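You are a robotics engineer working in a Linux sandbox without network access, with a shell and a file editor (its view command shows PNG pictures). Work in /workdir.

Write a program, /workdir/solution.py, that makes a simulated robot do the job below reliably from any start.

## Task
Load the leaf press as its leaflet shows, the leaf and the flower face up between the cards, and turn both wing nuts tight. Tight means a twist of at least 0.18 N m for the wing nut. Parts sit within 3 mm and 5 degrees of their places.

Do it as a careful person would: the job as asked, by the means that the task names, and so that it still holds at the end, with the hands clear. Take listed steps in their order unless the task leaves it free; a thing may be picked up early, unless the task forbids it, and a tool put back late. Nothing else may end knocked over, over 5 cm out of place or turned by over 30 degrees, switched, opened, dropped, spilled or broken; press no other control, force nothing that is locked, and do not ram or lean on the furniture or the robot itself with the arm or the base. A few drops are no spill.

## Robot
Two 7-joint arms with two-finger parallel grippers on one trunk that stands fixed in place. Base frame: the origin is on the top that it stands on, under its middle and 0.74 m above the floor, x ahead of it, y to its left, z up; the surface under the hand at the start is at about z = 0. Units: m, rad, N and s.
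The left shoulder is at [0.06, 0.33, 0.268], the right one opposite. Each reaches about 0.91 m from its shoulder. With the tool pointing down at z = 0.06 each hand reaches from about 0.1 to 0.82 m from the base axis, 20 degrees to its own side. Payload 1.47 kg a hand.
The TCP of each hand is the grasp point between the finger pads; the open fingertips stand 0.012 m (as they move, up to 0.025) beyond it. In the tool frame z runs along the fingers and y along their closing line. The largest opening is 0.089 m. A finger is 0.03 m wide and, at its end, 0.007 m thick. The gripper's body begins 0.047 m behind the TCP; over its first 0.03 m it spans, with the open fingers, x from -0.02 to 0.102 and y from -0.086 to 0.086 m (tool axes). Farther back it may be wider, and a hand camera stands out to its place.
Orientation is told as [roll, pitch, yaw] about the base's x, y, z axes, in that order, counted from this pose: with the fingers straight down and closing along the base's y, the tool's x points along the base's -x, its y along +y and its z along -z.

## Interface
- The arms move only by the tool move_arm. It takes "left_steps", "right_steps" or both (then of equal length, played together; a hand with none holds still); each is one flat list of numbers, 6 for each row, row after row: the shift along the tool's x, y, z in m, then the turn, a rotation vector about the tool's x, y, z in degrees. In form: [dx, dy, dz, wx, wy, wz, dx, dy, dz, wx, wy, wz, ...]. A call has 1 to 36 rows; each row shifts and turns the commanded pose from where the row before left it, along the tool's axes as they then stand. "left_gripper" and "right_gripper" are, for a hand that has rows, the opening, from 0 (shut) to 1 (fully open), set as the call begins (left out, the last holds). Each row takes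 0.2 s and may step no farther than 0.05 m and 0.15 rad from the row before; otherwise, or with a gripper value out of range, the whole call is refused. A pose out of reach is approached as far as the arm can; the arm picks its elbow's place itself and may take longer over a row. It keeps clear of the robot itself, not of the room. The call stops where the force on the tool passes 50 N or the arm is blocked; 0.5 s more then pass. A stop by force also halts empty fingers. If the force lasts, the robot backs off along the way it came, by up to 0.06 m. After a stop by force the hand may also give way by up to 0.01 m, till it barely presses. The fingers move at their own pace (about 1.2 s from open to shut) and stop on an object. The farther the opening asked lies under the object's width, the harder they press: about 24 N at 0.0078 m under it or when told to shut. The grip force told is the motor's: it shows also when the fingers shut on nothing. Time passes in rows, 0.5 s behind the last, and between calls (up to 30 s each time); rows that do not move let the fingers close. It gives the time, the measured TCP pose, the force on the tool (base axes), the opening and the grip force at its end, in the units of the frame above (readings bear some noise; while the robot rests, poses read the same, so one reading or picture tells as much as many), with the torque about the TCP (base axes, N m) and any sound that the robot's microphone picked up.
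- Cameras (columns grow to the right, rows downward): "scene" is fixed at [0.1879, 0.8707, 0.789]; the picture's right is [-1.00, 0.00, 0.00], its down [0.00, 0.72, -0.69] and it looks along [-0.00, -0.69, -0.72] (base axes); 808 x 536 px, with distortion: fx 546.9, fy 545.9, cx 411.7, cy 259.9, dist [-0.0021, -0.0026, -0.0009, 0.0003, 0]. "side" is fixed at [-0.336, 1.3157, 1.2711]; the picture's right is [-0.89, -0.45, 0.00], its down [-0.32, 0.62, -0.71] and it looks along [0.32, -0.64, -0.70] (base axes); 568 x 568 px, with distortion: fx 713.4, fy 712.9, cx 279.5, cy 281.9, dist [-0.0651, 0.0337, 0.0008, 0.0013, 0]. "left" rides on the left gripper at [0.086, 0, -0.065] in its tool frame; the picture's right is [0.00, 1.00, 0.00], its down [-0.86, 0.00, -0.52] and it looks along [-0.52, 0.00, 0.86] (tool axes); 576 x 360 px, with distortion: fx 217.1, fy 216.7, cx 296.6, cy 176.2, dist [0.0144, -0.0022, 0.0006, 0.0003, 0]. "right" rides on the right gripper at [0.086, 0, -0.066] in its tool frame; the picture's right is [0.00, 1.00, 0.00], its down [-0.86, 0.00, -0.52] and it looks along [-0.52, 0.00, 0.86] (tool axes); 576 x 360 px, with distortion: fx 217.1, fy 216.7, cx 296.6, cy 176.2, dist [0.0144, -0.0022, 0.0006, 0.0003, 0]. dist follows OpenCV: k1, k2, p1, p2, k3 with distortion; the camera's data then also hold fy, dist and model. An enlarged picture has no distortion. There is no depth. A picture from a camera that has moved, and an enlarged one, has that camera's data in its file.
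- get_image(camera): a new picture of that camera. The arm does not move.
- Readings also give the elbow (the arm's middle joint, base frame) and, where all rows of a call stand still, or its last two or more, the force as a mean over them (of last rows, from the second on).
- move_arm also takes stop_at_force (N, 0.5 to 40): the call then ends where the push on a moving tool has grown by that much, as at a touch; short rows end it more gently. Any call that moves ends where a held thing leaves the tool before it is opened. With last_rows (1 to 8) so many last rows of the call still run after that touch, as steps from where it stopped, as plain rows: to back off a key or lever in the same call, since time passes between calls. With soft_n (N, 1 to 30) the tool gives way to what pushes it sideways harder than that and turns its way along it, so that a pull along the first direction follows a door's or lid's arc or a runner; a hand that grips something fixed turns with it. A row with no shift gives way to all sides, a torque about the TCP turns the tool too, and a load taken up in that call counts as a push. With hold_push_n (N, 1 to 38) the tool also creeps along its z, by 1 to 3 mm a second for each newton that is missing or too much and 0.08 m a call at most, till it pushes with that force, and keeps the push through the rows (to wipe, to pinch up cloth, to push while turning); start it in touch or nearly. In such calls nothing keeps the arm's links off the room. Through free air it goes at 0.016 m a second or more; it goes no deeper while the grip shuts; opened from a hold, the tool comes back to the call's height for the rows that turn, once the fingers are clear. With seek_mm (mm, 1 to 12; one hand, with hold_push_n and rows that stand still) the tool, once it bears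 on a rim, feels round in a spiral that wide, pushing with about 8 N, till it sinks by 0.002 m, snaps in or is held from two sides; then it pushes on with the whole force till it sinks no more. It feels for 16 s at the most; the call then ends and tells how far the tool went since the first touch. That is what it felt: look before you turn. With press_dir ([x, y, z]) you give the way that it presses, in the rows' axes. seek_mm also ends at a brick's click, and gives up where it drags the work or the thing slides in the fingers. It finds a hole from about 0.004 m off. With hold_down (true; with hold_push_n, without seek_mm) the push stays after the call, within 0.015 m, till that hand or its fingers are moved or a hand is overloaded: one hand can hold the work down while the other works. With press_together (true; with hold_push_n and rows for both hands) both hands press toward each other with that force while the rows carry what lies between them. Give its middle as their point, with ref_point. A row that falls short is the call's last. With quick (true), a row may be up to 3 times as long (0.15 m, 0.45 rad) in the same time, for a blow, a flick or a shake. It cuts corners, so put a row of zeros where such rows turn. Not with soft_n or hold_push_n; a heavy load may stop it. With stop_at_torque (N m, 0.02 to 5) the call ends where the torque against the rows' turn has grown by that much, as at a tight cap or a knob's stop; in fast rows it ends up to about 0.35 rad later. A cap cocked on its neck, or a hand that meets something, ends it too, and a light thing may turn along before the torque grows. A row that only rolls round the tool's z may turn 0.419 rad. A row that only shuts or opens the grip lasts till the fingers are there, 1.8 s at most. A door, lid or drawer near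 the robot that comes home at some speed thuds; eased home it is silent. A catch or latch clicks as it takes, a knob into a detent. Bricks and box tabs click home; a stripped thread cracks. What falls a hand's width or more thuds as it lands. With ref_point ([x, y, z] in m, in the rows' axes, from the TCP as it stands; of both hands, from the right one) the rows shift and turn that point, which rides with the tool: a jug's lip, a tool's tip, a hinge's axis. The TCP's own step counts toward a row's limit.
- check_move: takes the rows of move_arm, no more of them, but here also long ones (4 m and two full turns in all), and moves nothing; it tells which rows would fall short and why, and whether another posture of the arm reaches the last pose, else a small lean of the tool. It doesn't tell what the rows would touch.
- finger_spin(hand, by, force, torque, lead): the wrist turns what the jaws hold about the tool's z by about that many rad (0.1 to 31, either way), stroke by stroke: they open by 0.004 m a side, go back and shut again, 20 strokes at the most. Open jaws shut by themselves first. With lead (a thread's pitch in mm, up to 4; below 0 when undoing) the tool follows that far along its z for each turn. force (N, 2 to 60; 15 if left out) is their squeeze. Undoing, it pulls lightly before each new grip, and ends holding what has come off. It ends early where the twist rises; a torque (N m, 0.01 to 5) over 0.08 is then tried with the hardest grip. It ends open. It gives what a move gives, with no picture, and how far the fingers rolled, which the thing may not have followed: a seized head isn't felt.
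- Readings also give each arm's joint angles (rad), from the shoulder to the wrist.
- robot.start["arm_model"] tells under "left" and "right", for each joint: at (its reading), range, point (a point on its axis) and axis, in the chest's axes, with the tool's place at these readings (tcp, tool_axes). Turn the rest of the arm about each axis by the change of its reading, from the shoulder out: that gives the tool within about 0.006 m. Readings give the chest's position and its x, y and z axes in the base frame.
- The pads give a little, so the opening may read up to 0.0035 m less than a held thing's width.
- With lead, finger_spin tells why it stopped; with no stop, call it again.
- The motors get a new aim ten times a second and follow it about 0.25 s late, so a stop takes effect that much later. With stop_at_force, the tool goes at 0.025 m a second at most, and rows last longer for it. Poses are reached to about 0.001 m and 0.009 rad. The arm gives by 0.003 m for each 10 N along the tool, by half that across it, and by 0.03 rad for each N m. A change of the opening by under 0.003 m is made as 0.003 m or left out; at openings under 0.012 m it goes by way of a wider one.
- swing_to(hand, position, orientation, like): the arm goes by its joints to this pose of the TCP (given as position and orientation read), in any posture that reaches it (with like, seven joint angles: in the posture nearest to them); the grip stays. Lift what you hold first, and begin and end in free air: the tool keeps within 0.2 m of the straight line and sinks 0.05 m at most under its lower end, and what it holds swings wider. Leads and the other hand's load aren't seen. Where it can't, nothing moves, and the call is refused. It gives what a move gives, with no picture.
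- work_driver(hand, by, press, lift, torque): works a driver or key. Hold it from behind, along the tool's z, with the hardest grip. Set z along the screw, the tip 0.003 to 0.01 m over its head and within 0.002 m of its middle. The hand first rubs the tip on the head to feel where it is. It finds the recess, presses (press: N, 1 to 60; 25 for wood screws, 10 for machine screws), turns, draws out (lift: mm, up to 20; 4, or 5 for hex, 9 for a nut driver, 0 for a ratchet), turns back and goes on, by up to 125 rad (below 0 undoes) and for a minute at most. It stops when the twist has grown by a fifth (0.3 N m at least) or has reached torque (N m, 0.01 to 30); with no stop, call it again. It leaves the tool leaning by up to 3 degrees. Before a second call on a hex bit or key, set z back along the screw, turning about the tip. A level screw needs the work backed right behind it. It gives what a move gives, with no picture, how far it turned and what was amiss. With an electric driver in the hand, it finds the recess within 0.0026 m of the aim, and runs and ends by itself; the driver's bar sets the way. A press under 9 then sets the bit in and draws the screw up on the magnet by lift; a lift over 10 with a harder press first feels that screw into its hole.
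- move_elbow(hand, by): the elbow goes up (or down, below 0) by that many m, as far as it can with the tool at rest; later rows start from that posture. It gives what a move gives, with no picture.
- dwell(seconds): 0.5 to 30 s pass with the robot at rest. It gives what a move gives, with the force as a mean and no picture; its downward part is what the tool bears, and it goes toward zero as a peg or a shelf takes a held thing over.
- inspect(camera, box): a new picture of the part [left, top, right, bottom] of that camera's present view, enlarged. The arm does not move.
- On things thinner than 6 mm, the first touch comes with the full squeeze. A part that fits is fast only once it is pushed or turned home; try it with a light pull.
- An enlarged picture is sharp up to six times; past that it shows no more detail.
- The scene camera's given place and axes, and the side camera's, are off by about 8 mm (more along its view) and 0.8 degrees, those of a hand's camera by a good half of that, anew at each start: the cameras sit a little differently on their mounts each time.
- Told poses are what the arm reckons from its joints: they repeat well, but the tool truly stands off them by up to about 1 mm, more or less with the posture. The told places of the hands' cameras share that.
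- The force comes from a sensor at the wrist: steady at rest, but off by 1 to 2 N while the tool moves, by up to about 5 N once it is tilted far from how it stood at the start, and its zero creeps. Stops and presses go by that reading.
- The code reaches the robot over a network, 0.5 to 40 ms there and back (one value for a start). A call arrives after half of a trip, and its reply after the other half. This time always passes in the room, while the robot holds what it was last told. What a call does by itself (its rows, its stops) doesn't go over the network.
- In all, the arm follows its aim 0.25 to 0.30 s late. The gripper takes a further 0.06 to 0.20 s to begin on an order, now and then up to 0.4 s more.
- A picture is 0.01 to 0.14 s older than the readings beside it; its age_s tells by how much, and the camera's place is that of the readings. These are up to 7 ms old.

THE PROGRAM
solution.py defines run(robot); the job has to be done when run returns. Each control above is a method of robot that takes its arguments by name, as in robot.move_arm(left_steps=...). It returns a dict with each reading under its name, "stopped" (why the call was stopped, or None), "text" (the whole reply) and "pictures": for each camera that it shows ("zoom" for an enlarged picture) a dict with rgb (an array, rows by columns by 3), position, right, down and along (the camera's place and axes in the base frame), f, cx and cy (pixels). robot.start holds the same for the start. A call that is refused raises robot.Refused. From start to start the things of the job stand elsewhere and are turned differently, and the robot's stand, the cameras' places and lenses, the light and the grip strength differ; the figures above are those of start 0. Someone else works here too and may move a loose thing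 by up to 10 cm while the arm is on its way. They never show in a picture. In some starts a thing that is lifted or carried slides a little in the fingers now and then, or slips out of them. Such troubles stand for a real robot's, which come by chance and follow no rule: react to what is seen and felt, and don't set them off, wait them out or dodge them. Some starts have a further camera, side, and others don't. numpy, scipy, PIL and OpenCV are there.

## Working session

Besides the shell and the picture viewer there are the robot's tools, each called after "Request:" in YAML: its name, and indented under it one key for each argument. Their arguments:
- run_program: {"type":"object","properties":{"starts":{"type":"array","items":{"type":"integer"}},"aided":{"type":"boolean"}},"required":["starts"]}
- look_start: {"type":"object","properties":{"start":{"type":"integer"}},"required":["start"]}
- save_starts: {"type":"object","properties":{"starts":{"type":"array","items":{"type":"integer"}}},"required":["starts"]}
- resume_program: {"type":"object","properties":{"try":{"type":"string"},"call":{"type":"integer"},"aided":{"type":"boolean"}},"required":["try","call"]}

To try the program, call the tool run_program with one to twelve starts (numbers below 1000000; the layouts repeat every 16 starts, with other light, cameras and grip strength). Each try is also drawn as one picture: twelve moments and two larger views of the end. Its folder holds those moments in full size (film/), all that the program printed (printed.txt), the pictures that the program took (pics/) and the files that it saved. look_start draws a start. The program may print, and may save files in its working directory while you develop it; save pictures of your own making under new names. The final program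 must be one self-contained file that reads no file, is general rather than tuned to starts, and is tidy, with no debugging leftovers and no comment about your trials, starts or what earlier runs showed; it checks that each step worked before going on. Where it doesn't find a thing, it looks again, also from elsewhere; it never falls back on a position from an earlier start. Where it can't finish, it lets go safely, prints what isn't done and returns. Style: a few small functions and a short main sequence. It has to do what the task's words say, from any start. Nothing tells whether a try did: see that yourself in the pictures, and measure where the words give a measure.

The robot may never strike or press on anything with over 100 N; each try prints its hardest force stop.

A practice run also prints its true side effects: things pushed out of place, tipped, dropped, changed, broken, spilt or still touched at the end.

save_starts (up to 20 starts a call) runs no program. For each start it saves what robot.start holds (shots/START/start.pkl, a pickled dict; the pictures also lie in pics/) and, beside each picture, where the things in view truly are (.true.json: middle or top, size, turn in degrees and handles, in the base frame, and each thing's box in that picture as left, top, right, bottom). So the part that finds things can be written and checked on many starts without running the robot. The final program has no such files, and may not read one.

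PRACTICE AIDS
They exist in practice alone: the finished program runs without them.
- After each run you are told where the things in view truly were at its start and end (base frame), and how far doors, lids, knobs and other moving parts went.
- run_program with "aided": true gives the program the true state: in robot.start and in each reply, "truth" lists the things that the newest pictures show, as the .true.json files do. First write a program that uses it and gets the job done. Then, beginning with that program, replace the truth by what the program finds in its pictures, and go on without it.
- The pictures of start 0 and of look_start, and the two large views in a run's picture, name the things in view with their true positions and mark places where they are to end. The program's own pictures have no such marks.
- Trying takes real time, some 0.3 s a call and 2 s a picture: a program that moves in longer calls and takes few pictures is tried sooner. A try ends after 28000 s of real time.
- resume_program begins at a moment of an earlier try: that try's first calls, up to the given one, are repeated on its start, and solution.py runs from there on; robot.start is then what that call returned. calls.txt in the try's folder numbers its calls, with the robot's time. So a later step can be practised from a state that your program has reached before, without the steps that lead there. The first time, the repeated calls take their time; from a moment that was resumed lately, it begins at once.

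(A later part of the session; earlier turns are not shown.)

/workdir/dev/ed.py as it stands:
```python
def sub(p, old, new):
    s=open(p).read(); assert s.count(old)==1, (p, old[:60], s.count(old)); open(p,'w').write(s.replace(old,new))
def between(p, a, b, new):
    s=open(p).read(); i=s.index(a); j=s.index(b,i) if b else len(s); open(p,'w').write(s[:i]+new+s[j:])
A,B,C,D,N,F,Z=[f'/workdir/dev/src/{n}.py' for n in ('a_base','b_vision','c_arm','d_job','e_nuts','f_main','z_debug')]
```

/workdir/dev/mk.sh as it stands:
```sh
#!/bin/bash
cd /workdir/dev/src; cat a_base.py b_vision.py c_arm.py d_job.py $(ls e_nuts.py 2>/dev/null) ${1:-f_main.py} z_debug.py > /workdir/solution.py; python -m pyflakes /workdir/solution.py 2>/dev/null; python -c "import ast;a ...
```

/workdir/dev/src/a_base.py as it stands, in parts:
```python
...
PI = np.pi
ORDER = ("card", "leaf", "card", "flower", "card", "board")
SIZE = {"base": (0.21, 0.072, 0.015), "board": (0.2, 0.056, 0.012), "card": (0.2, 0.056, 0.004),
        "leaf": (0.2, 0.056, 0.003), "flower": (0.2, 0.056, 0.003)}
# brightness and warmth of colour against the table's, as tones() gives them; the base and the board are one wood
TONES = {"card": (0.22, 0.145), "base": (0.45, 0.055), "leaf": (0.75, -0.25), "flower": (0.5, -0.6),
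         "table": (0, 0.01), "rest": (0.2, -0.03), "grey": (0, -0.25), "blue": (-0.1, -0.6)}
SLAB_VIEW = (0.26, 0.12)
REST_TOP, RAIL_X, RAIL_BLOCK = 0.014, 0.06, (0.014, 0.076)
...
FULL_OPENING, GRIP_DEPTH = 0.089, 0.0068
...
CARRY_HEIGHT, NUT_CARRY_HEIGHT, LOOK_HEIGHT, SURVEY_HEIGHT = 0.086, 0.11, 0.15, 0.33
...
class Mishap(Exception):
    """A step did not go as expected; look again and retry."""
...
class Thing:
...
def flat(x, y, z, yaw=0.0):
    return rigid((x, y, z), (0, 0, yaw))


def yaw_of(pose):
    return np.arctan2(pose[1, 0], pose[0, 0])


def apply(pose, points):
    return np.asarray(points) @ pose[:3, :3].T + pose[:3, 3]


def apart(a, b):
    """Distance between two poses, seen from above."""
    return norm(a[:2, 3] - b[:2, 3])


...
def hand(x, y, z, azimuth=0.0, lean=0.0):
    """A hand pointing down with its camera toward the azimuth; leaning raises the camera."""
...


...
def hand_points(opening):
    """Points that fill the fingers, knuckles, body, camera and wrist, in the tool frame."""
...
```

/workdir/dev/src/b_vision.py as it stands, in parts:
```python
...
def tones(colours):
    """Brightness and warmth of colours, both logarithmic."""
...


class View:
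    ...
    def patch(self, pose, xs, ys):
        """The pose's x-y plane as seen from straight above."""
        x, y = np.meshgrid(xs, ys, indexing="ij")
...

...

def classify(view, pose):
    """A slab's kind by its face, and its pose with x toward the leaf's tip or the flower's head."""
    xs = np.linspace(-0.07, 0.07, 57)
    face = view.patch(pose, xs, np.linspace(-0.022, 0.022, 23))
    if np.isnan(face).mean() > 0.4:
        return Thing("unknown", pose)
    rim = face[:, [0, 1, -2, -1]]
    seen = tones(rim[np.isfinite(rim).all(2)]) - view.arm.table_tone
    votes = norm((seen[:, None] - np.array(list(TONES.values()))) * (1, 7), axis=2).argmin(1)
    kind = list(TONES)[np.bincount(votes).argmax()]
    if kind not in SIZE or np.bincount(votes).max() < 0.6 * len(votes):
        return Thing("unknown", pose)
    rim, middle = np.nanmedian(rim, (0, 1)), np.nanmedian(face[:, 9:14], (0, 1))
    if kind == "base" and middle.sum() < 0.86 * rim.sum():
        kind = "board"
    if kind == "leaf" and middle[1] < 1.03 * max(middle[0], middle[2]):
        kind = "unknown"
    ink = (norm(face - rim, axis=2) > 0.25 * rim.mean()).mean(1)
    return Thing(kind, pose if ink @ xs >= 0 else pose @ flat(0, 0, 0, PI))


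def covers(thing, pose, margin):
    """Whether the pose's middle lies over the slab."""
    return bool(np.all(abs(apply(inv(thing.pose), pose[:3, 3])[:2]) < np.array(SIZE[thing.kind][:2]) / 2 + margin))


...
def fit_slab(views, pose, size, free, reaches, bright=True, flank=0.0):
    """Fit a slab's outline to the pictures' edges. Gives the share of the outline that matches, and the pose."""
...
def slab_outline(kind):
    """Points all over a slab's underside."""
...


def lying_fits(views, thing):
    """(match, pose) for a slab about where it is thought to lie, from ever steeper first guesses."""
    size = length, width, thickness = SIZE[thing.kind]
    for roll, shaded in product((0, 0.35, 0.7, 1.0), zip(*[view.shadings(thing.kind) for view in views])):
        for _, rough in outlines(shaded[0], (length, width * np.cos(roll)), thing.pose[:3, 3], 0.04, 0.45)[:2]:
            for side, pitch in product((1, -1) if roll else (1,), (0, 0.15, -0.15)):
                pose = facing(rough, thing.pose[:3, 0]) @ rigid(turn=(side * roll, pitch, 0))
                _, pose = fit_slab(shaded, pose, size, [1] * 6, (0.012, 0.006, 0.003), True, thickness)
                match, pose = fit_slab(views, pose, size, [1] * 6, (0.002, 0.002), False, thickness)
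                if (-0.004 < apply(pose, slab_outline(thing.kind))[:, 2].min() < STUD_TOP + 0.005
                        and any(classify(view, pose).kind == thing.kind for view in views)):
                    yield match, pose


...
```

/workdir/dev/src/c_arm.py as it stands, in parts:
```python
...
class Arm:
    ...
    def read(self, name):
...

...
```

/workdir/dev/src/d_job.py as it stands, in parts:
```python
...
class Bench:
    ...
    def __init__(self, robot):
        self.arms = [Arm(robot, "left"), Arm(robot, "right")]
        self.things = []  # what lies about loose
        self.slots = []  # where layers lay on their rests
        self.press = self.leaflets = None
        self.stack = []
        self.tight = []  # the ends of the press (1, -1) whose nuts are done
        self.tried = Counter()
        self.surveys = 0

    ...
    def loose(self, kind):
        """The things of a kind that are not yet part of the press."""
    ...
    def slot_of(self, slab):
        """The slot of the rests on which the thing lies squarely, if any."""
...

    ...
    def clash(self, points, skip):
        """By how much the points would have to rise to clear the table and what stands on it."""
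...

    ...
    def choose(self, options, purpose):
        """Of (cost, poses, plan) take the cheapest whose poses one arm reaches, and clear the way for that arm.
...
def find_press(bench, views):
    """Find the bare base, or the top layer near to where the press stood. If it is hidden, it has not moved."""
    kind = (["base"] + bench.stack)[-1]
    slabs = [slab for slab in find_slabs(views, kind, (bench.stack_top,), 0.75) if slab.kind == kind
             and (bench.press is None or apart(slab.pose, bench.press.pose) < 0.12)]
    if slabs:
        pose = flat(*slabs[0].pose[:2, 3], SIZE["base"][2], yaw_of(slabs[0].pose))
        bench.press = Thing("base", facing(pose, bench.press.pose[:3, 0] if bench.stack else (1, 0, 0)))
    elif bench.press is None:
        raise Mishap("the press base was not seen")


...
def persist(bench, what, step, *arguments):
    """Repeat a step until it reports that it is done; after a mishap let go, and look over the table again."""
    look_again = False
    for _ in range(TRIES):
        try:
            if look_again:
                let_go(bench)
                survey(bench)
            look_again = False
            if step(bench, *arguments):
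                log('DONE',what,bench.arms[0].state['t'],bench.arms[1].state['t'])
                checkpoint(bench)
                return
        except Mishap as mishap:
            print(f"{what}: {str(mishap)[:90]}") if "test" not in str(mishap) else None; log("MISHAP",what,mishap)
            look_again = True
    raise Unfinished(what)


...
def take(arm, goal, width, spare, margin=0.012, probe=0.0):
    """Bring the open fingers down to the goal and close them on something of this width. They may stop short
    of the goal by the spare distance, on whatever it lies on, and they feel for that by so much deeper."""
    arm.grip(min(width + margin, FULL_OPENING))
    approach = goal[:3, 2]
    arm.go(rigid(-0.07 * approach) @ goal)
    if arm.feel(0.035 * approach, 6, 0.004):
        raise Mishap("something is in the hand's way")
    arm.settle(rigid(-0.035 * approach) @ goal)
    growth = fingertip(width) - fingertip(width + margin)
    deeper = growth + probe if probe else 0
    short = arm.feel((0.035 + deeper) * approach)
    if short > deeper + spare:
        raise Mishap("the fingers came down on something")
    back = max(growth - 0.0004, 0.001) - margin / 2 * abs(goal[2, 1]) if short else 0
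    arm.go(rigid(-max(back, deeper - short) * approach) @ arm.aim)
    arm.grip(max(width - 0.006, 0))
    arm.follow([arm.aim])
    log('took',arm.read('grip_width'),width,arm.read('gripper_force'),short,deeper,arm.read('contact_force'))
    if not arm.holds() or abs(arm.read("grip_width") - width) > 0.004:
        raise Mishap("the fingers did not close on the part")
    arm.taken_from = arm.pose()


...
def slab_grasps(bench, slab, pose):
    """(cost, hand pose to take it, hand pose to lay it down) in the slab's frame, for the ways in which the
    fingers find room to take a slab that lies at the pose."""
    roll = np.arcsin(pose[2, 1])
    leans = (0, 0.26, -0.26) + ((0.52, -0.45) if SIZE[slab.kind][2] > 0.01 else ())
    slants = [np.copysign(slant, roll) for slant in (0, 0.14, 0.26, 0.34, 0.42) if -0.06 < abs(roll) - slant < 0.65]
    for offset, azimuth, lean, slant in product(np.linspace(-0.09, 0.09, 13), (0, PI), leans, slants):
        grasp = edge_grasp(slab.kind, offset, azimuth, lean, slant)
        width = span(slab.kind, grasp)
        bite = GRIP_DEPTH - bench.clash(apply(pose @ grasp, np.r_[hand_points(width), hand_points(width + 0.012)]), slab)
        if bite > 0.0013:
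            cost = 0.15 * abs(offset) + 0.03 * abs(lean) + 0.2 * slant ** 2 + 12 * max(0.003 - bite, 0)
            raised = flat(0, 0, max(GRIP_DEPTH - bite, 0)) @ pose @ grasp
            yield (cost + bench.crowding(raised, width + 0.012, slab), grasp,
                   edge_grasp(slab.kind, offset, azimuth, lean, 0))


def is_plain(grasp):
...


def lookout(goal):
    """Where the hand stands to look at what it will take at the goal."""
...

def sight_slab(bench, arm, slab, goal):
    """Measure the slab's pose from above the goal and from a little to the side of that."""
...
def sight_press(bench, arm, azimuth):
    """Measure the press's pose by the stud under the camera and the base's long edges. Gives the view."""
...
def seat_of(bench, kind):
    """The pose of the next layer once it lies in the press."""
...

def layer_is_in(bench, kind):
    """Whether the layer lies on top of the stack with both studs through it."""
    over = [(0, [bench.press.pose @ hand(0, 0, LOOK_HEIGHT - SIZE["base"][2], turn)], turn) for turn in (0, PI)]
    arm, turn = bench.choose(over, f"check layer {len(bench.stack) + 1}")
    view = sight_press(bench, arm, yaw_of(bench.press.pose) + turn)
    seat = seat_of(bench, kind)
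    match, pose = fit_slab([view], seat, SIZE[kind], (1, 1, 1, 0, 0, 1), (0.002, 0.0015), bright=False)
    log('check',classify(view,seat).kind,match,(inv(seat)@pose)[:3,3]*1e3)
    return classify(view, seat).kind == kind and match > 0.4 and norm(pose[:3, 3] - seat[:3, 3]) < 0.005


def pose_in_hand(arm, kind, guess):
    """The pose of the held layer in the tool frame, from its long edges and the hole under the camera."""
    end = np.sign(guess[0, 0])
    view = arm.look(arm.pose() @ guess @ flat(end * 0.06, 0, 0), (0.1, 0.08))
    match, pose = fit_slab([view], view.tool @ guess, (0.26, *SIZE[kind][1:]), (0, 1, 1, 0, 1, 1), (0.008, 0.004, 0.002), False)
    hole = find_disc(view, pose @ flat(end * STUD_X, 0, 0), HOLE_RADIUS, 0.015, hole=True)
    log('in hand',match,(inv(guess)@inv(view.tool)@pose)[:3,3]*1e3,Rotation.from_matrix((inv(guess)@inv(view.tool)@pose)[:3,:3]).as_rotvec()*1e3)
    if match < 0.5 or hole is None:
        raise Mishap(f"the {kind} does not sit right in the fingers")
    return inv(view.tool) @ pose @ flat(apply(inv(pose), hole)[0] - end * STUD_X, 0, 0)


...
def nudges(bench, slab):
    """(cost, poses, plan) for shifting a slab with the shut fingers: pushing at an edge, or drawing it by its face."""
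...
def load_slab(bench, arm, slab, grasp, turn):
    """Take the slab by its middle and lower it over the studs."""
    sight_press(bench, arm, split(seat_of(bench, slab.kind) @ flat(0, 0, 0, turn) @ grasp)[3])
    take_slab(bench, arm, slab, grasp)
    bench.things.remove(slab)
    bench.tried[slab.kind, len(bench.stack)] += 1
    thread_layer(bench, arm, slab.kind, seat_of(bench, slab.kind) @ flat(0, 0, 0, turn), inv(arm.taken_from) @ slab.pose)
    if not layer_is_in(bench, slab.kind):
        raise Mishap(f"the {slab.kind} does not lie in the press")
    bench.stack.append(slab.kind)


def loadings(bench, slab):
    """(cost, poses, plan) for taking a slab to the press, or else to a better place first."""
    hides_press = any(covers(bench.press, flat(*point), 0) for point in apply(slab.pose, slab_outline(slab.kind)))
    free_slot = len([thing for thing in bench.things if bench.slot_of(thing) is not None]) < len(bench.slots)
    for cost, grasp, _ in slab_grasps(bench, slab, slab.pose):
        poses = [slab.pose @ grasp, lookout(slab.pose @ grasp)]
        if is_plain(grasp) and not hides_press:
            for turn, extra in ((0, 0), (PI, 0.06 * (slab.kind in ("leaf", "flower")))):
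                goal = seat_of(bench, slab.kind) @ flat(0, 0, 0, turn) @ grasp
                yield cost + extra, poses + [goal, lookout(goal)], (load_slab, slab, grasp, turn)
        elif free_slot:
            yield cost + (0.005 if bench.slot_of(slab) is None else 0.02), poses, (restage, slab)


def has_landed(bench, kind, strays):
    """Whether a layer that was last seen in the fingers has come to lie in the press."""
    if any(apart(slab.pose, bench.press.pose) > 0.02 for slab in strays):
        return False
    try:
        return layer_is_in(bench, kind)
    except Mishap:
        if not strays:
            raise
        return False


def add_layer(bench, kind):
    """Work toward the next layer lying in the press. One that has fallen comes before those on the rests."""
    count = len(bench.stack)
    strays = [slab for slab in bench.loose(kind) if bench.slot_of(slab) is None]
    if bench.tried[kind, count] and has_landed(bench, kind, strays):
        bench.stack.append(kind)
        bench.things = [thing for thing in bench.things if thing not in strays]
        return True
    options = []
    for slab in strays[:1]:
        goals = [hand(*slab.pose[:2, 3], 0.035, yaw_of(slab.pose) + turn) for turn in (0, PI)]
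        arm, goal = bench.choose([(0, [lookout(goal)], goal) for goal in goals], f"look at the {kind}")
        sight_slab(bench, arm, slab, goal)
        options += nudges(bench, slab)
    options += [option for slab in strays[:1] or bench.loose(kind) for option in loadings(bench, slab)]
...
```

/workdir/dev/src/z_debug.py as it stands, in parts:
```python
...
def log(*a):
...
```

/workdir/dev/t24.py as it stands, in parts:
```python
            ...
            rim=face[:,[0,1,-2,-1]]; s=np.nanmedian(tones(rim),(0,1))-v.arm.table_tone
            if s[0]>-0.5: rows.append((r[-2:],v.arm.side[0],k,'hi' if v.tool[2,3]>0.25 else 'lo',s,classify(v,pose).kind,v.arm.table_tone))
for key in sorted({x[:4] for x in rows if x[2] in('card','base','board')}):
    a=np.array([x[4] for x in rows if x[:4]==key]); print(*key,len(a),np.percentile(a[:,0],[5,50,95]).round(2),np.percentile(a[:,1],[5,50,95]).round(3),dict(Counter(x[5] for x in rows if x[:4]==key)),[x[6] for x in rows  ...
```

```bash
cd /workdir; python - <<'E'
import sys; sys.path.insert(0,'dev')
from ed import *
between(A,'# brightness and warmth','SLAB_VIEW','''# brightness and warmth of colour against the table's, as tones() gives them
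TONES = (("wood", 0.22, 0.145), ("wood", 0.45, 0.055), ("leaf", 0.75, -0.25), ("flower", 0.5, -0.6),
         ("table", 0, 0.01), ("rest", 0.2, -0.03), ("grey", 0, -0.25), ("blue", -0.1, -0.6))
''')
between(B,'def classify(','def covers(','''def paleness(colours):
    """A measure by which bare wood stands out from card."""
    return np.nanmedian(tones(colours) @ (1, -3))


def classify(view, pose, share=0.6):
    """A slab's kind by its face, and its pose with x toward the leaf's tip or the flower's head."""
    xs = np.linspace(-0.07, 0.07, 57)
    face = view.patch(pose, xs, np.linspace(-0.022, 0.022, 23))
    if np.isnan(face).mean() > 0.4:
        return Thing("unknown", pose)
    rim = face[:, [0, 1, -2, -1]]
    seen = tones(rim[np.isfinite(rim).all(2)]) - view.arm.table_tone
    nearest = norm((seen[:, None] - [tone for _, *tone in TONES]) * (1, 7), axis=2).argmin(1)
    (kind, votes), = Counter(TONES[i][0] for i in nearest).most_common(1)
    rim, middle = np.nanmedian(rim, (0, 1)), np.nanmedian(face[:, 9:14], (0, 1))
    if kind == "wood":
        pale = paleness(rim) > view.arm.table_tone @ (1, -3)
        kind = "board" if middle.sum() < 0.88 * rim.sum() else "base" if pale else "card"
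    if kind not in SIZE or votes < share * len(seen) or kind == "leaf" and middle[1] < 1.03 * middle[::2].max():
        return Thing("unknown", pose)
    ink = (norm(face - rim, axis=2) > 0.25 * rim.mean()).mean(1)
    return Thing(kind, pose if ink @ xs >= 0 else pose @ flat(0, 0, 0, PI))


def is_kind(thing, kind):
    """Whether a slab looks like this kind. Light may make a card and the base look alike."""
    return thing.kind == kind or {thing.kind, kind} == {"card", "base"}


''')
sub(B,'any(classify(view, pose).kind == thing.kind for view in views)','any(is_kind(classify(view, pose), thing.kind) for view in views)')
sub(D,'''0.75) if slab.kind == kind
''','''0.75) if is_kind(slab, kind)
''')
sub(D,'''        self.tried = Counter()
''','''        self.in_doubt = False  # whether the part last taken may have reached the press
        self.tried = Counter()
''')
between(D,'def layer_is_in(','def pose_in_hand(','''def layer_is_in(bench, kind, turns=(0, PI)):
    """Whether the layer lies on top of the stack, with a stud through it at the end that the camera is over."""
    over = [(0, [bench.press.pose @ hand(0, 0, LOOK_HEIGHT - SIZE["base"][2], turn)], turn) for turn in turns]
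    arm, turn = bench.choose(over, f"check layer {len(bench.stack) + 1}")
    view = sight_press(bench, arm, yaw_of(bench.press.pose) + turn)
    seat, xs = seat_of(bench, kind), np.linspace(-0.07, 0.07, 29)
    match, pose = fit_slab([view], seat, SIZE[kind], (1, 1, 1, 0, 0, 1), (0.002, 0.0015), bright=False)
    ledge = paleness(view.patch(bench.press.pose, xs, (-0.0335, 0.0335))) - paleness(view.patch(seat, xs, (-0.02, 0, 0.02)))
    log('check',classify(view,seat,0.8).kind,match,ledge,(inv(seat)@pose)[:3,3]*1e3)
    return (is_kind(classify(view, seat, 0.8), kind) and (bool(bench.stack) or ledge > 0.12)
            and match > 0.4 and norm(pose[:3, 3] - seat[:3, 3]) < 0.005)


''')
sub(D,'''    bench.tried[slab.kind, len(bench.stack)] += 1
''','''    bench.in_doubt = True
''')
sub(D,'''does not lie in the press")
    bench.stack.append(slab.kind)
''','''does not lie in the press")
    bench.stack.append(slab.kind)
    bench.in_doubt = False
''')
sub(D,'''    back = max(growth - 0.0004, 0.001) - margin / 2 * abs(goal[2, 1]) if short else 0
''','''    back = max(growth - 0.0004, 0.001) if short else 0
''')
sub(D,'''for slant in (0, 0.14, 0.26, 0.34, 0.42) if -0.06 < abs(roll) - slant < 0.65]
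''','''for slant in (0, 0.15, 0.3, 0.42) if 0 <= abs(roll) - slant < 0.65]
    slants += [roll] * (0.03 < abs(roll) < 0.46)
''')
sub(D,'''        bite = GRIP_DEPTH - bench.clash(apply(pose @ grasp, np.r_[hand_points(width), hand_points(width + 0.012)]), slab)
        if bite > 0.0013:
''','''        clash = bench.clash(apply(pose @ grasp, np.r_[hand_points(width), hand_points(width + 0.012)]), slab)
        bite = GRIP_DEPTH - clash - 0.02 * abs(roll - slant)
        if bite > 0.001:
''')
sub(D,'flat(0, 0, max(GRIP_DEPTH - bite, 0)) @ pose @ grasp','flat(0, 0, max(clash, 0)) @ pose @ grasp')
between(D,'def loadings(',None,'''def loadings(bench, slab):
    """(cost, poses, plan) for taking a slab to the press, or else to a better place first."""
    hides_press = any(covers(bench.press, flat(*point), 0) for point in apply(slab.pose, slab_outline(slab.kind)))
    free_slot = len([thing for thing in bench.things if bench.slot_of(thing) is not None]) < len(bench.slots)
    for cost, grasp, _ in slab_grasps(bench, slab, slab.pose):
        poses = [slab.pose @ grasp, lookout(slab.pose @ grasp)]
        if is_plain(grasp) and not hides_press and slab.kind == ORDER[len(bench.stack)]:
            for turn, extra in ((0, 0), (PI, 0.06 * (slab.kind in ("leaf", "flower")))):
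                goal = seat_of(bench, slab.kind) @ flat(0, 0, 0, turn) @ grasp
                yield cost + extra, poses + [goal, lookout(goal)], (load_slab, slab, grasp, turn)
        elif free_slot:
            yield cost + (0.005 if bench.slot_of(slab) is None else 0.02), poses, (restage, slab)


def has_landed(bench, kind):
    """Whether a layer that was last seen in the fingers has come to lie in the press, over both studs."""
    try:
        return all(layer_is_in(bench, kind, (turn,)) for turn in (0, PI))
    except Mishap:
        if all(bench.slot_of(slab) is not None for slab in bench.loose(kind)):
            raise
        return False


def add_layer(bench, kind):
    """Work toward the next layer lying in the press. One that lies astray comes before those on the rests,
    and if none is to be seen, whatever else lies astray is cleared away."""
    count = len(bench.stack)
    landed, bench.in_doubt = bench.in_doubt and has_landed(bench, kind), False
    if landed:
        bench.things = [thing for thing in bench.things if thing.kind != kind or apart(thing.pose, bench.press.pose) > 0.02]
        bench.stack.append(kind)
        return True
    slabs, options = bench.loose(kind), []
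    strays = [slab for slab in slabs or bench.things if bench.slot_of(slab) is None and slab.kind in (kind, *ORDER[:-1])]
    for slab in strays[:1]:
        goals = [hand(*slab.pose[:2, 3], 0.035, yaw_of(slab.pose) + turn) for turn in (0, PI)]
        arm, goal = bench.choose([(0, [lookout(goal)], goal) for goal in goals], f"look at the {slab.kind}")
        sight_slab(bench, arm, slab, goal)
        options += nudges(bench, slab)
    options += [option for slab in strays[:1] or slabs for option in loadings(bench, slab)]
    if not options:
        raise Mishap(f"no {kind} was seen where it can be taken")
    arm, (action, *details) = bench.choose(options, f"take layer {count + 1}")
    log('action',action.__name__)
    action(bench, arm, *details)
    return len(bench.stack) > count

''')
E
dev/mk.sh m_drop.py; python dev/t24.py | cut -d' ' -f1-5,12- | cut -c1-100 | awk '{print $1,$2,$3,$4,$5,substr($0,index($0,"{"),index($0,"}")-index($0,"{")+1)}' | tr '\n' ';'; python dev/t21.py 038_start72 | cut -c1-330
```

```text
70 l base hi 2 {'base': 2};70 l base lo 4 {'card': 2, 'base': 2};70 l board hi 20 {'board': 20};70 l board lo 12 {'board': 9, 'unknown': 3};70 l card hi 47 {'card': 47};70 l card lo 40 {'card': 40};70 r base hi 1 {'base': 1};70 r base lo 5 {'base': 5};70 r board hi 1 {'board': 1};70 r board lo 7 {'unknown': 2, 'board': 5};70 r card hi 15 {'card': 15};70 r card lo 51 {'card': 50, 'base': 1};72 l base hi 3 {'base': 3};72 l base lo 2 {'base': 1, 'card': 1};72 l board hi 58 {'board': 58};72 l board lo 2 {'board': 2};72 l card hi 158 {'card': 155, 'unknown': 3};72 l card lo 27 {'card': 27};72 r base hi 3 {'base': 3};72 r base lo 4 {'base': 4};72 r board lo 2 {'board': 2};72 r card hi 93 {'card': 86, 'unknown': 7};72 r card lo 34 {'card': 34};75 l base hi 2 {'base':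 1, 'unknown': 1};75 l base lo 5 {'base': 5};75 l board hi 17 {'board': 15, 'unknown': 2};75 l board lo 15 {'board': 15};75 l card hi 24 {'card': 23, 'unknown': 1};75 l card lo 55 {'card': 50, 'unknown': 4, 'board': 1};75 r base hi 4 {'base': 4};75 r board hi 3 {'board': 2, 'unknown': 1};75 r board lo 7 {'base': 1, 'board': 6};75 r card hi 33 {'card': 28, 'unknown': 3, 'board': 2};75 r card lo 32 {'card': 30, 'base': 2};038_start72 0 leaf 0.95(295,-360,-3) board 0.95(450,474,0) flower 0.95(295,122,0) card 0.92(297,-275,176) card 0.91(292,209,0) card 0.91(292,294,0) base 0.81(220,-47,48) leaf 0.69(312,719,180) flower 0.63(302,587,0)
038_start72 22 flower 0.95(295,122,0) leaf 0.95(295,-362,-3) board 0.95(450,472,0) card 0.90(292,294,0) card 0.90(292,210,0) card 0.78(262,-50,48) leaf 0.72(300,690,180) leaf 0.69(302,785,180) flower 0.64(330,589,0) card 0.62(222,692,-3) flower 0.55(175,922,-36)
038_start72 32 leaf 0.95(295,-360,-3) flower 0.94(295,124,0) card 0.92(292,209,0) card 0.90(292,294,0) base 0.83(197,-38,48) card 0.82(262,-52,48) board 0.70(447,472,180) flower 0.62(300,595,0)
038_start72 42 board 0.95(447,474,0) leaf 0.95(295,-362,-3) flower 0.94(295,121,0) card 0.91(292,295,0) card 0.91(295,209,0) base 0.83(197,-40,48) card 0.81(267,-50,48) flower 0.64(302,588,0) card 0.57(157,692,180)
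```

```bash
cd /workdir; python - <<'E'
import sys; sys.path.insert(0,'dev')
from ed import *
sub(A,'("wood", 0.45, 0.055), ("leaf", 0.75, -0.25), ("flower", 0.5, -0.6),\n         ("table"','("wood", 0.45, 0.055), ("wood", 0.65, -0.02), ("leaf", 0.75, -0.25),\n         ("flower", 0.5, -0.6), ("table"')
s=open('dev/t24.py').read()
s=s.replace("v.arm.table_tone))\n","v.arm.table_tone,np.nanmedian(face[:,9:14],(0,1)).sum()/np.nanmedian(rim,(0,1)).sum(),i))\n")
s=s[:s.index('for key in')]+'''for k in ('card','base','board'):
    a=[x for x in rows if x[2]==k]; print(k,np.percentile([x[7] for x in a],[0,1,5,50,95,99,100]).round(2),Counter(x[5] for x in a),[(x[0],x[8],x[5]) for x in a if x[5] not in (k,'unknown')][:12])
'''
open('dev/t24.py','w').write(s)
E
python dev/t24.py
```

```text
card [0.31 0.97 0.99 1.   1.01 1.03 1.61] Counter({'card': 585, 'unknown': 18, 'base': 3, 'board': 3}) [('75', 12, 'base'), ('75', 16, 'base'), ('75', 26, 'board'), ('75', 65, 'board'), ('75', 131, 'board'), ('70', 139, 'base')]
base [0.95 0.96 0.99 1.   1.02 1.03 1.04] Counter({'base': 31, 'card': 3, 'unknown': 1}) [('72', 92, 'card'), ('70', 6, 'card'), ('70', 8, 'card')]
board [0.6  0.61 0.63 0.67 0.75 0.8  0.92] Counter({'board': 140, 'unknown': 3, 'base': 1}) [('75', 13, 'base')]
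```

```bash
cd /workdir; sed -i 's/print(f"{what}: {str(mishap)\[:90\]}") if "test" not in str(mishap) else None/print(f"{what}: {str(mishap)[:90]}") if "L" not in what and "N" not in what else None/' dev/src/d_job.py; dev/mk.sh m_drop.py; grep -n 'str(mishap)' solution.py | cut -c1-150
```

```text
859:            print(f"{what}: {str(mishap)[:90]}") if "L" not in what and "N" not in what else None; log("MISHAP",what,mishap)
```

Request:
run_program:
  starts: [72,73,76,77]
  aided: true

```text
start 72: the program crashed; ended at 164 s after 96 calls; force stops 0; side effects: none; picture: runs/039_start72/film.png
truly, at the start (base frame, m): press base middle [0.202, -0.046, 0.027], turned 47.0 degrees; corrugated card middle [0.294, 0.209, 0.016], turned 1.0 degrees; leaf blotter middle [0.296, -0.36, 0.016], turned -2.0 degrees; corrugated card middle [0.292, 0.295, 0.016], turned 1.0 degrees; flower blotter middle [0.295, 0.123, 0.016], turned 1.0 degrees; corrugated card middle [0.299, -0.274, 0.016], turned -2.0 degrees; top board middle [0.448, 0.473, 0.006], turned -179.0 degrees; wing nut middle [0.337, -0.096, 0.007], turned -25.0 degrees; wing nut middle [0.423, -0.118, 0.007], turned 31.0 degrees; leaf press leaflet middle [0.567, 0.026, 0.133], turned -93.0 degrees; long slatted rest middle [0.293, 0.252, 0.007], turned -89.0 degrees; short slatted rest middle [0.297, -0.317, 0.007], turned -92.0 degrees; root brew flagon middle [0.377, -0.475, 0.068], turned -90.0 degrees; airlock bell middle [0.252, -0.425, 0.016], turned -90.0 degrees; yellow bung middle [0.262, -0.495, 0.014], turned -90.0 degrees
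truly, at the end (base frame, m): press base middle [0.202, -0.046, 0.027], turned 47.0 degrees; corrugated card middle [0.294, 0.209, 0.016], turned 1.0 degrees; leaf blotter middle [0.296, -0.36, 0.016], turned -2.0 degrees; corrugated card middle [0.292, 0.295, 0.016], turned 1.0 degrees; flower blotter middle [0.295, 0.123, 0.016], turned 1.0 degrees; corrugated card middle [0.299, -0.274, 0.016], turned -2.0 degrees; top board middle [0.448, 0.473, 0.006], turned -179.0 degrees; wing nut middle [0.337, -0.096, 0.007], turned -25.0 degrees; wing nut middle [0.423, -0.118, 0.007], turned 31.0 degrees; long slatted rest middle [0.293, 0.252, 0.007], turned -89.0 degrees; mesh screen middle [0.357, 0.733, 0.06], turned 0.0 degrees; mesh screen middle [0.357, 0.697, 0.06], turned 0.0 degrees; mesh screen middle [0.357, 0.769, 0.06], turned 0.0 degrees; mesh screen middle [0.357, 0.661, 0.06], turned 0.0 degrees; leaf press leaflet middle [0.567, 0.026, 0.133], turned -93.0 degrees; screen stand middle [0.357, 0.715, 0.018], turned -90.0 degrees
Traceback (most recent call last):
  File "solution.py", line 1483, in run
    persist(bench, f"L{number}", add_layer, kind)
    ~~~~~~~^^^^^^^^^^^^^^^^^^^^^^^^^^^^^^^^^^^^^^
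  File "solution.py", line 854, in persist
    if step(bench, *arguments):
       ~~~~^^^^^^^^^^^^^^^^^^^
  File "solution.py", line 1241, in add_layer
    options += [option for slab in strays[:1] or slabs for option in loadings(bench, slab)]
                                                                     ~~~~~~~~^^^^^^^^^^^^^
  File "solution.py", line 1205, in loadings
    for cost, grasp, _ in slab_grasps(bench, slab, slab.pose):
                          ~~~~~~~~~~~^^^^^^^^^^^^^^^^^^^^^^^^
  File "solution.py", line 943, in slab_grasps
    slants += [roll] * (0.03 < abs(roll) < 0.46)
              ~~~~~~~^~~~~~~~~~~~~~~~~~~~~~~~~~~
TypeError: can't multiply sequence by non-int of type 'numpy.bool'

start 73: the program crashed; ended at 157 s after 92 calls; force stops 0; side effects: none; picture: runs/039_start73/film.png
truly, at the start (base frame, m): press base middle [0.226, 0.147, 0.027], turned -13.0 degrees; corrugated card middle [0.252, 0.381, 0.016], turned 8.0 degrees; leaf blotter middle [0.222, -0.082, 0.016], turned 30.0 degrees; corrugated card middle [0.241, 0.466, 0.016], turned 8.0 degrees; flower blotter middle [0.263, 0.295, 0.016], turned 8.0 degrees; corrugated card middle [0.18, -0.007, 0.016], turned 30.0 degrees; top board middle [0.181, 0.546, 0.02], turned -150.0 degrees; wing nut middle [0.428, 0.167, 0.007], turned -141.0 degrees; wing nut middle [0.405, 0.07, 0.009], turned -81.0 degrees; leaf press leaflet middle [0.602, 0.13, 0.133], turned -81.0 degrees; long slatted rest middle [0.247, 0.423, 0.007], turned -82.0 degrees; short slatted rest middle [0.201, -0.044, 0.007], turned -60.0 degrees; root brew flagon middle [0.377, -0.275, 0.068], turned -90.0 degrees; airlock bell middle [0.252, -0.225, 0.016], turned -90.0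 degrees
truly, at the end (base frame, m): press base middle [0.226, 0.147, 0.027], turned -13.0 degrees; corrugated card middle [0.252, 0.381, 0.016], turned 8.0 degrees; leaf blotter middle [0.222, -0.082, 0.016], turned 30.0 degrees; corrugated card middle [0.241, 0.466, 0.016], turned 8.0 degrees; flower blotter middle [0.263, 0.295, 0.016], turned 8.0 degrees; corrugated card middle [0.18, -0.007, 0.016], turned 30.0 degrees; top board middle [0.181, 0.546, 0.02], turned -150.0 degrees; wing nut middle [0.428, 0.167, 0.007], turned -141.0 degrees; wing nut middle [0.405, 0.07, 0.009], turned -81.0 degrees; short slatted rest middle [0.201, -0.044, 0.007], turned -60.0 degrees; airlock bell middle [0.252, -0.225, 0.016], turned -90.0 degrees; mesh screen middle [0.357, 0.861, 0.06], turned 0.0 degrees; yellow bung middle [0.262, -0.295, 0.014], turned -90.0 degrees; mesh screen middle [0.357, 0.897, 0.06], turned 0.0 degrees; root brew flagon middle [0.377, -0.275, 0.068], turned -90.0 degrees; mesh screen middle [0.357, 0.933, 0.06], turned 0.0 degrees
Traceback (most recent call last):
  File "solution.py", line 1483, in run
    persist(bench, f"L{number}", add_layer, kind)
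    ~~~~~~~^^^^^^^^^^^^^^^^^^^^^^^^^^^^^^^^^^^^^^
  File "solution.py", line 854, in persist
    if step(bench, *arguments):
       ~~~~^^^^^^^^^^^^^^^^^^^
  File "solution.py", line 1241, in add_layer
    options += [option for slab in strays[:1] or slabs for option in loadings(bench, slab)]
                                                                     ~~~~~~~~^^^^^^^^^^^^^
  File "solution.py", line 1205, in loadings
    for cost, grasp, _ in slab_grasps(bench, slab, slab.pose):
                          ~~~~~~~~~~~^^^^^^^^^^^^^^^^^^^^^^^^
  File "solution.py", line 943, in slab_grasps
    slants += [roll] * (0.03 < abs(roll) < 0.46)
              ~~~~~~~^~~~~~~~~~~~~~~~~~~~~~~~~~~
TypeError: can't multiply sequence by non-int of type 'numpy.bool'

start 76: the program crashed; ended at 161 s after 95 calls; force stops 0; side effects: none; picture: runs/039_start76/film.png
truly, at the start (base frame, m): press base middle [0.095, -0.178, 0.027], turned 148.0 degrees; corrugated card middle [0.3, 0.05, 0.016], turned -2.0 degrees; leaf blotter middle [0.229, -0.472, 0.016], turned -14.0 degrees; corrugated card middle [0.303, 0.136, 0.016], turned -2.0 degrees; flower blotter middle [0.296, -0.036, 0.016], turned -2.0 degrees; corrugated card middle [0.251, -0.388, 0.016], turned -14.0 degrees; top board middle [0.197, 0.27, 0.006], turned 60.0 degrees; wing nut middle [0.374, -0.173, 0.007], turned 145.0 degrees; wing nut middle [0.354, -0.297, 0.007], turned -96.0 degrees; leaf press leaflet middle [0.546, -0.193, 0.133], turned -85.0 degrees; root brew flagon middle [0.327, -0.625, 0.068], turned -90.0 degrees; long slatted rest middle [0.302, 0.093, 0.007], turned -92.0 degrees; short slatted rest middle [0.24, -0.43, 0.007], turned -104.0 degrees;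 airlock bell middle [0.202, -0.575, 0.016], turned -90.0 degrees; yellow airlock cap middle [0.367, -0.71, 0.006], turned -90.0 degrees; yellow bung middle [0.212, -0.645, 0.014], turned -90.0 degrees
truly, at the end (base frame, m): press base middle [0.095, -0.178, 0.027], turned 148.0 degrees; corrugated card middle [0.3, 0.05, 0.016], turned -2.0 degrees; leaf blotter middle [0.229, -0.472, 0.016], turned -14.0 degrees; corrugated card middle [0.303, 0.136, 0.016], turned -2.0 degrees; flower blotter middle [0.296, -0.036, 0.016], turned -2.0 degrees; corrugated card middle [0.251, -0.388, 0.016], turned -14.0 degrees; top board middle [0.197, 0.27, 0.006], turned 60.0 degrees; wing nut middle [0.374, -0.173, 0.007], turned 145.0 degrees; wing nut middle [0.354, -0.297, 0.007], turned -96.0 degrees; long slatted rest middle [0.302, 0.093, 0.007], turned -92.0 degrees; mesh screen middle [0.307, 0.547, 0.06], turned 0.0 degrees; leaf press leaflet middle [0.546, -0.193, 0.133], turned -85.0 degrees; mesh screen middle [0.307, 0.511, 0.06], turned 0.0 degrees; screen stand middle [0.307, 0.565, 0.018], turned -90.0 degrees; drying safe leaflet middle [0.571, 0.8, 0.133], turned -90.0 degrees; safe roof middle [0.122, 0.595, 0.017], turned -90.0 degrees
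Traceback (most recent call last):
  File "solution.py", line 1481, in run
    persist(bench, "making room", make_room)
    ~~~~~~~^^^^^^^^^^^^^^^^^^^^^^^^^^^^^^^^^
  File "solution.py", line 854, in persist
    if step(bench, *arguments):
       ~~~~^^^^^^^^^^^^^^^^^^^
  File "solution.py", line 1032, in make_room
    shift_slab(bench, bench.press, places)
    ~~~~~~~~~~^^^^^^^^^^^^^^^^^^^^^^^^^^^^
  File "solution.py", line 999, in shift_slab
    for cost, grasp, level in slab_grasps(bench, slab, slab.pose) for place_cost, place in places]
                              ~~~~~~~~~~~^^^^^^^^^^^^^^^^^^^^^^^^
  File "solution.py", line 943, in slab_grasps
    slants += [roll] * (0.03 < abs(roll) < 0.46)
              ~~~~~~~^~~~~~~~~~~~~~~~~~~~~~~~~~~
TypeError: can't multiply sequence by non-int of type 'numpy.bool'

start 77: the program crashed; ended at 159 s after 92 calls; force stops 0; side effects: none; picture: runs/039_start77/film.png
truly, at the start (base frame, m): press base middle [0.191, -0.161, 0.027], turned -179.0 degrees; corrugated card middle [0.207, 0.047, 0.016], turned -18.0 degrees; leaf blotter middle [0.275, -0.369, 0.016], turned -2.0 degrees; corrugated card middle [0.234, 0.128, 0.016], turned -18.0 degrees; flower blotter middle [0.179, -0.035, 0.016], turned -18.0 degrees; corrugated card middle [0.279, -0.283, 0.016], turned -2.0 degrees; top board middle [0.335, 0.348, 0.006], turned 169.0 degrees; wing nut middle [0.403, -0.029, 0.007], turned -169.0 degrees; wing nut middle [0.333, -0.17, 0.007], turned -40.0 degrees; short slatted rest middle [0.277, -0.326, 0.007], turned -92.0 degrees; leaf press leaflet middle [0.578, -0.136, 0.133], turned -85.0 degrees; long slatted rest middle [0.22, 0.088, 0.007], turned -108.0 degrees; root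 brew flagon middle [0.377, -0.575, 0.068], turned -90.0 degrees; airlock bell middle [0.252, -0.525, 0.016], turned -90.0 degrees; yellow bung middle [0.262, -0.595, 0.014], turned -90.0 degrees
truly, at the end (base frame, m): press base middle [0.191, -0.161, 0.027], turned -179.0 degrees; corrugated card middle [0.207, 0.047, 0.016], turned -18.0 degrees; leaf blotter middle [0.275, -0.369, 0.016], turned -2.0 degrees; corrugated card middle [0.234, 0.128, 0.016], turned -18.0 degrees; flower blotter middle [0.179, -0.035, 0.016], turned -18.0 degrees; corrugated card middle [0.279, -0.283, 0.016], turned -2.0 degrees; top board middle [0.335, 0.348, 0.006], turned 169.0 degrees; wing nut middle [0.403, -0.029, 0.007], turned -169.0 degrees; wing nut middle [0.333, -0.17, 0.007], turned -40.0 degrees; long slatted rest middle [0.22, 0.088, 0.007], turned -108.0 degrees; mesh screen middle [0.357, 0.669, 0.06], turned 0.0 degrees; mesh screen middle [0.357, 0.633, 0.06], turned 0.0 degrees; mesh screen middle [0.357, 0.597, 0.06], turned 0.0 degrees; mesh screen middle [0.357, 0.561, 0.06], turned 0.0 degrees; screen stand middle [0.357, 0.615, 0.018], turned -90.0 degrees; safe roof middle [0.172, 0.645, 0.017], turned -90.0 degrees
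Traceback (most recent call last):
  File "solution.py", line 1481, in run
    persist(bench, "making room", make_room)
    ~~~~~~~^^^^^^^^^^^^^^^^^^^^^^^^^^^^^^^^^
  File "solution.py", line 854, in persist
    if step(bench, *arguments):
       ~~~~^^^^^^^^^^^^^^^^^^^
  File "solution.py", line 1032, in make_room
    shift_slab(bench, bench.press, places)
    ~~~~~~~~~~^^^^^^^^^^^^^^^^^^^^^^^^^^^^
  File "solution.py", line 999, in shift_slab
    for cost, grasp, level in slab_grasps(bench, slab, slab.pose) for place_cost, place in places]
                              ~~~~~~~~~~~^^^^^^^^^^^^^^^^^^^^^^^^
  File "solution.py", line 943, in slab_grasps
    slants += [roll] * (0.03 < abs(roll) < 0.46)
              ~~~~~~~^~~~~~~~~~~~~~~~~~~~~~~~~~~
TypeError: can't multiply sequence by non-int of type 'numpy.bool'
```

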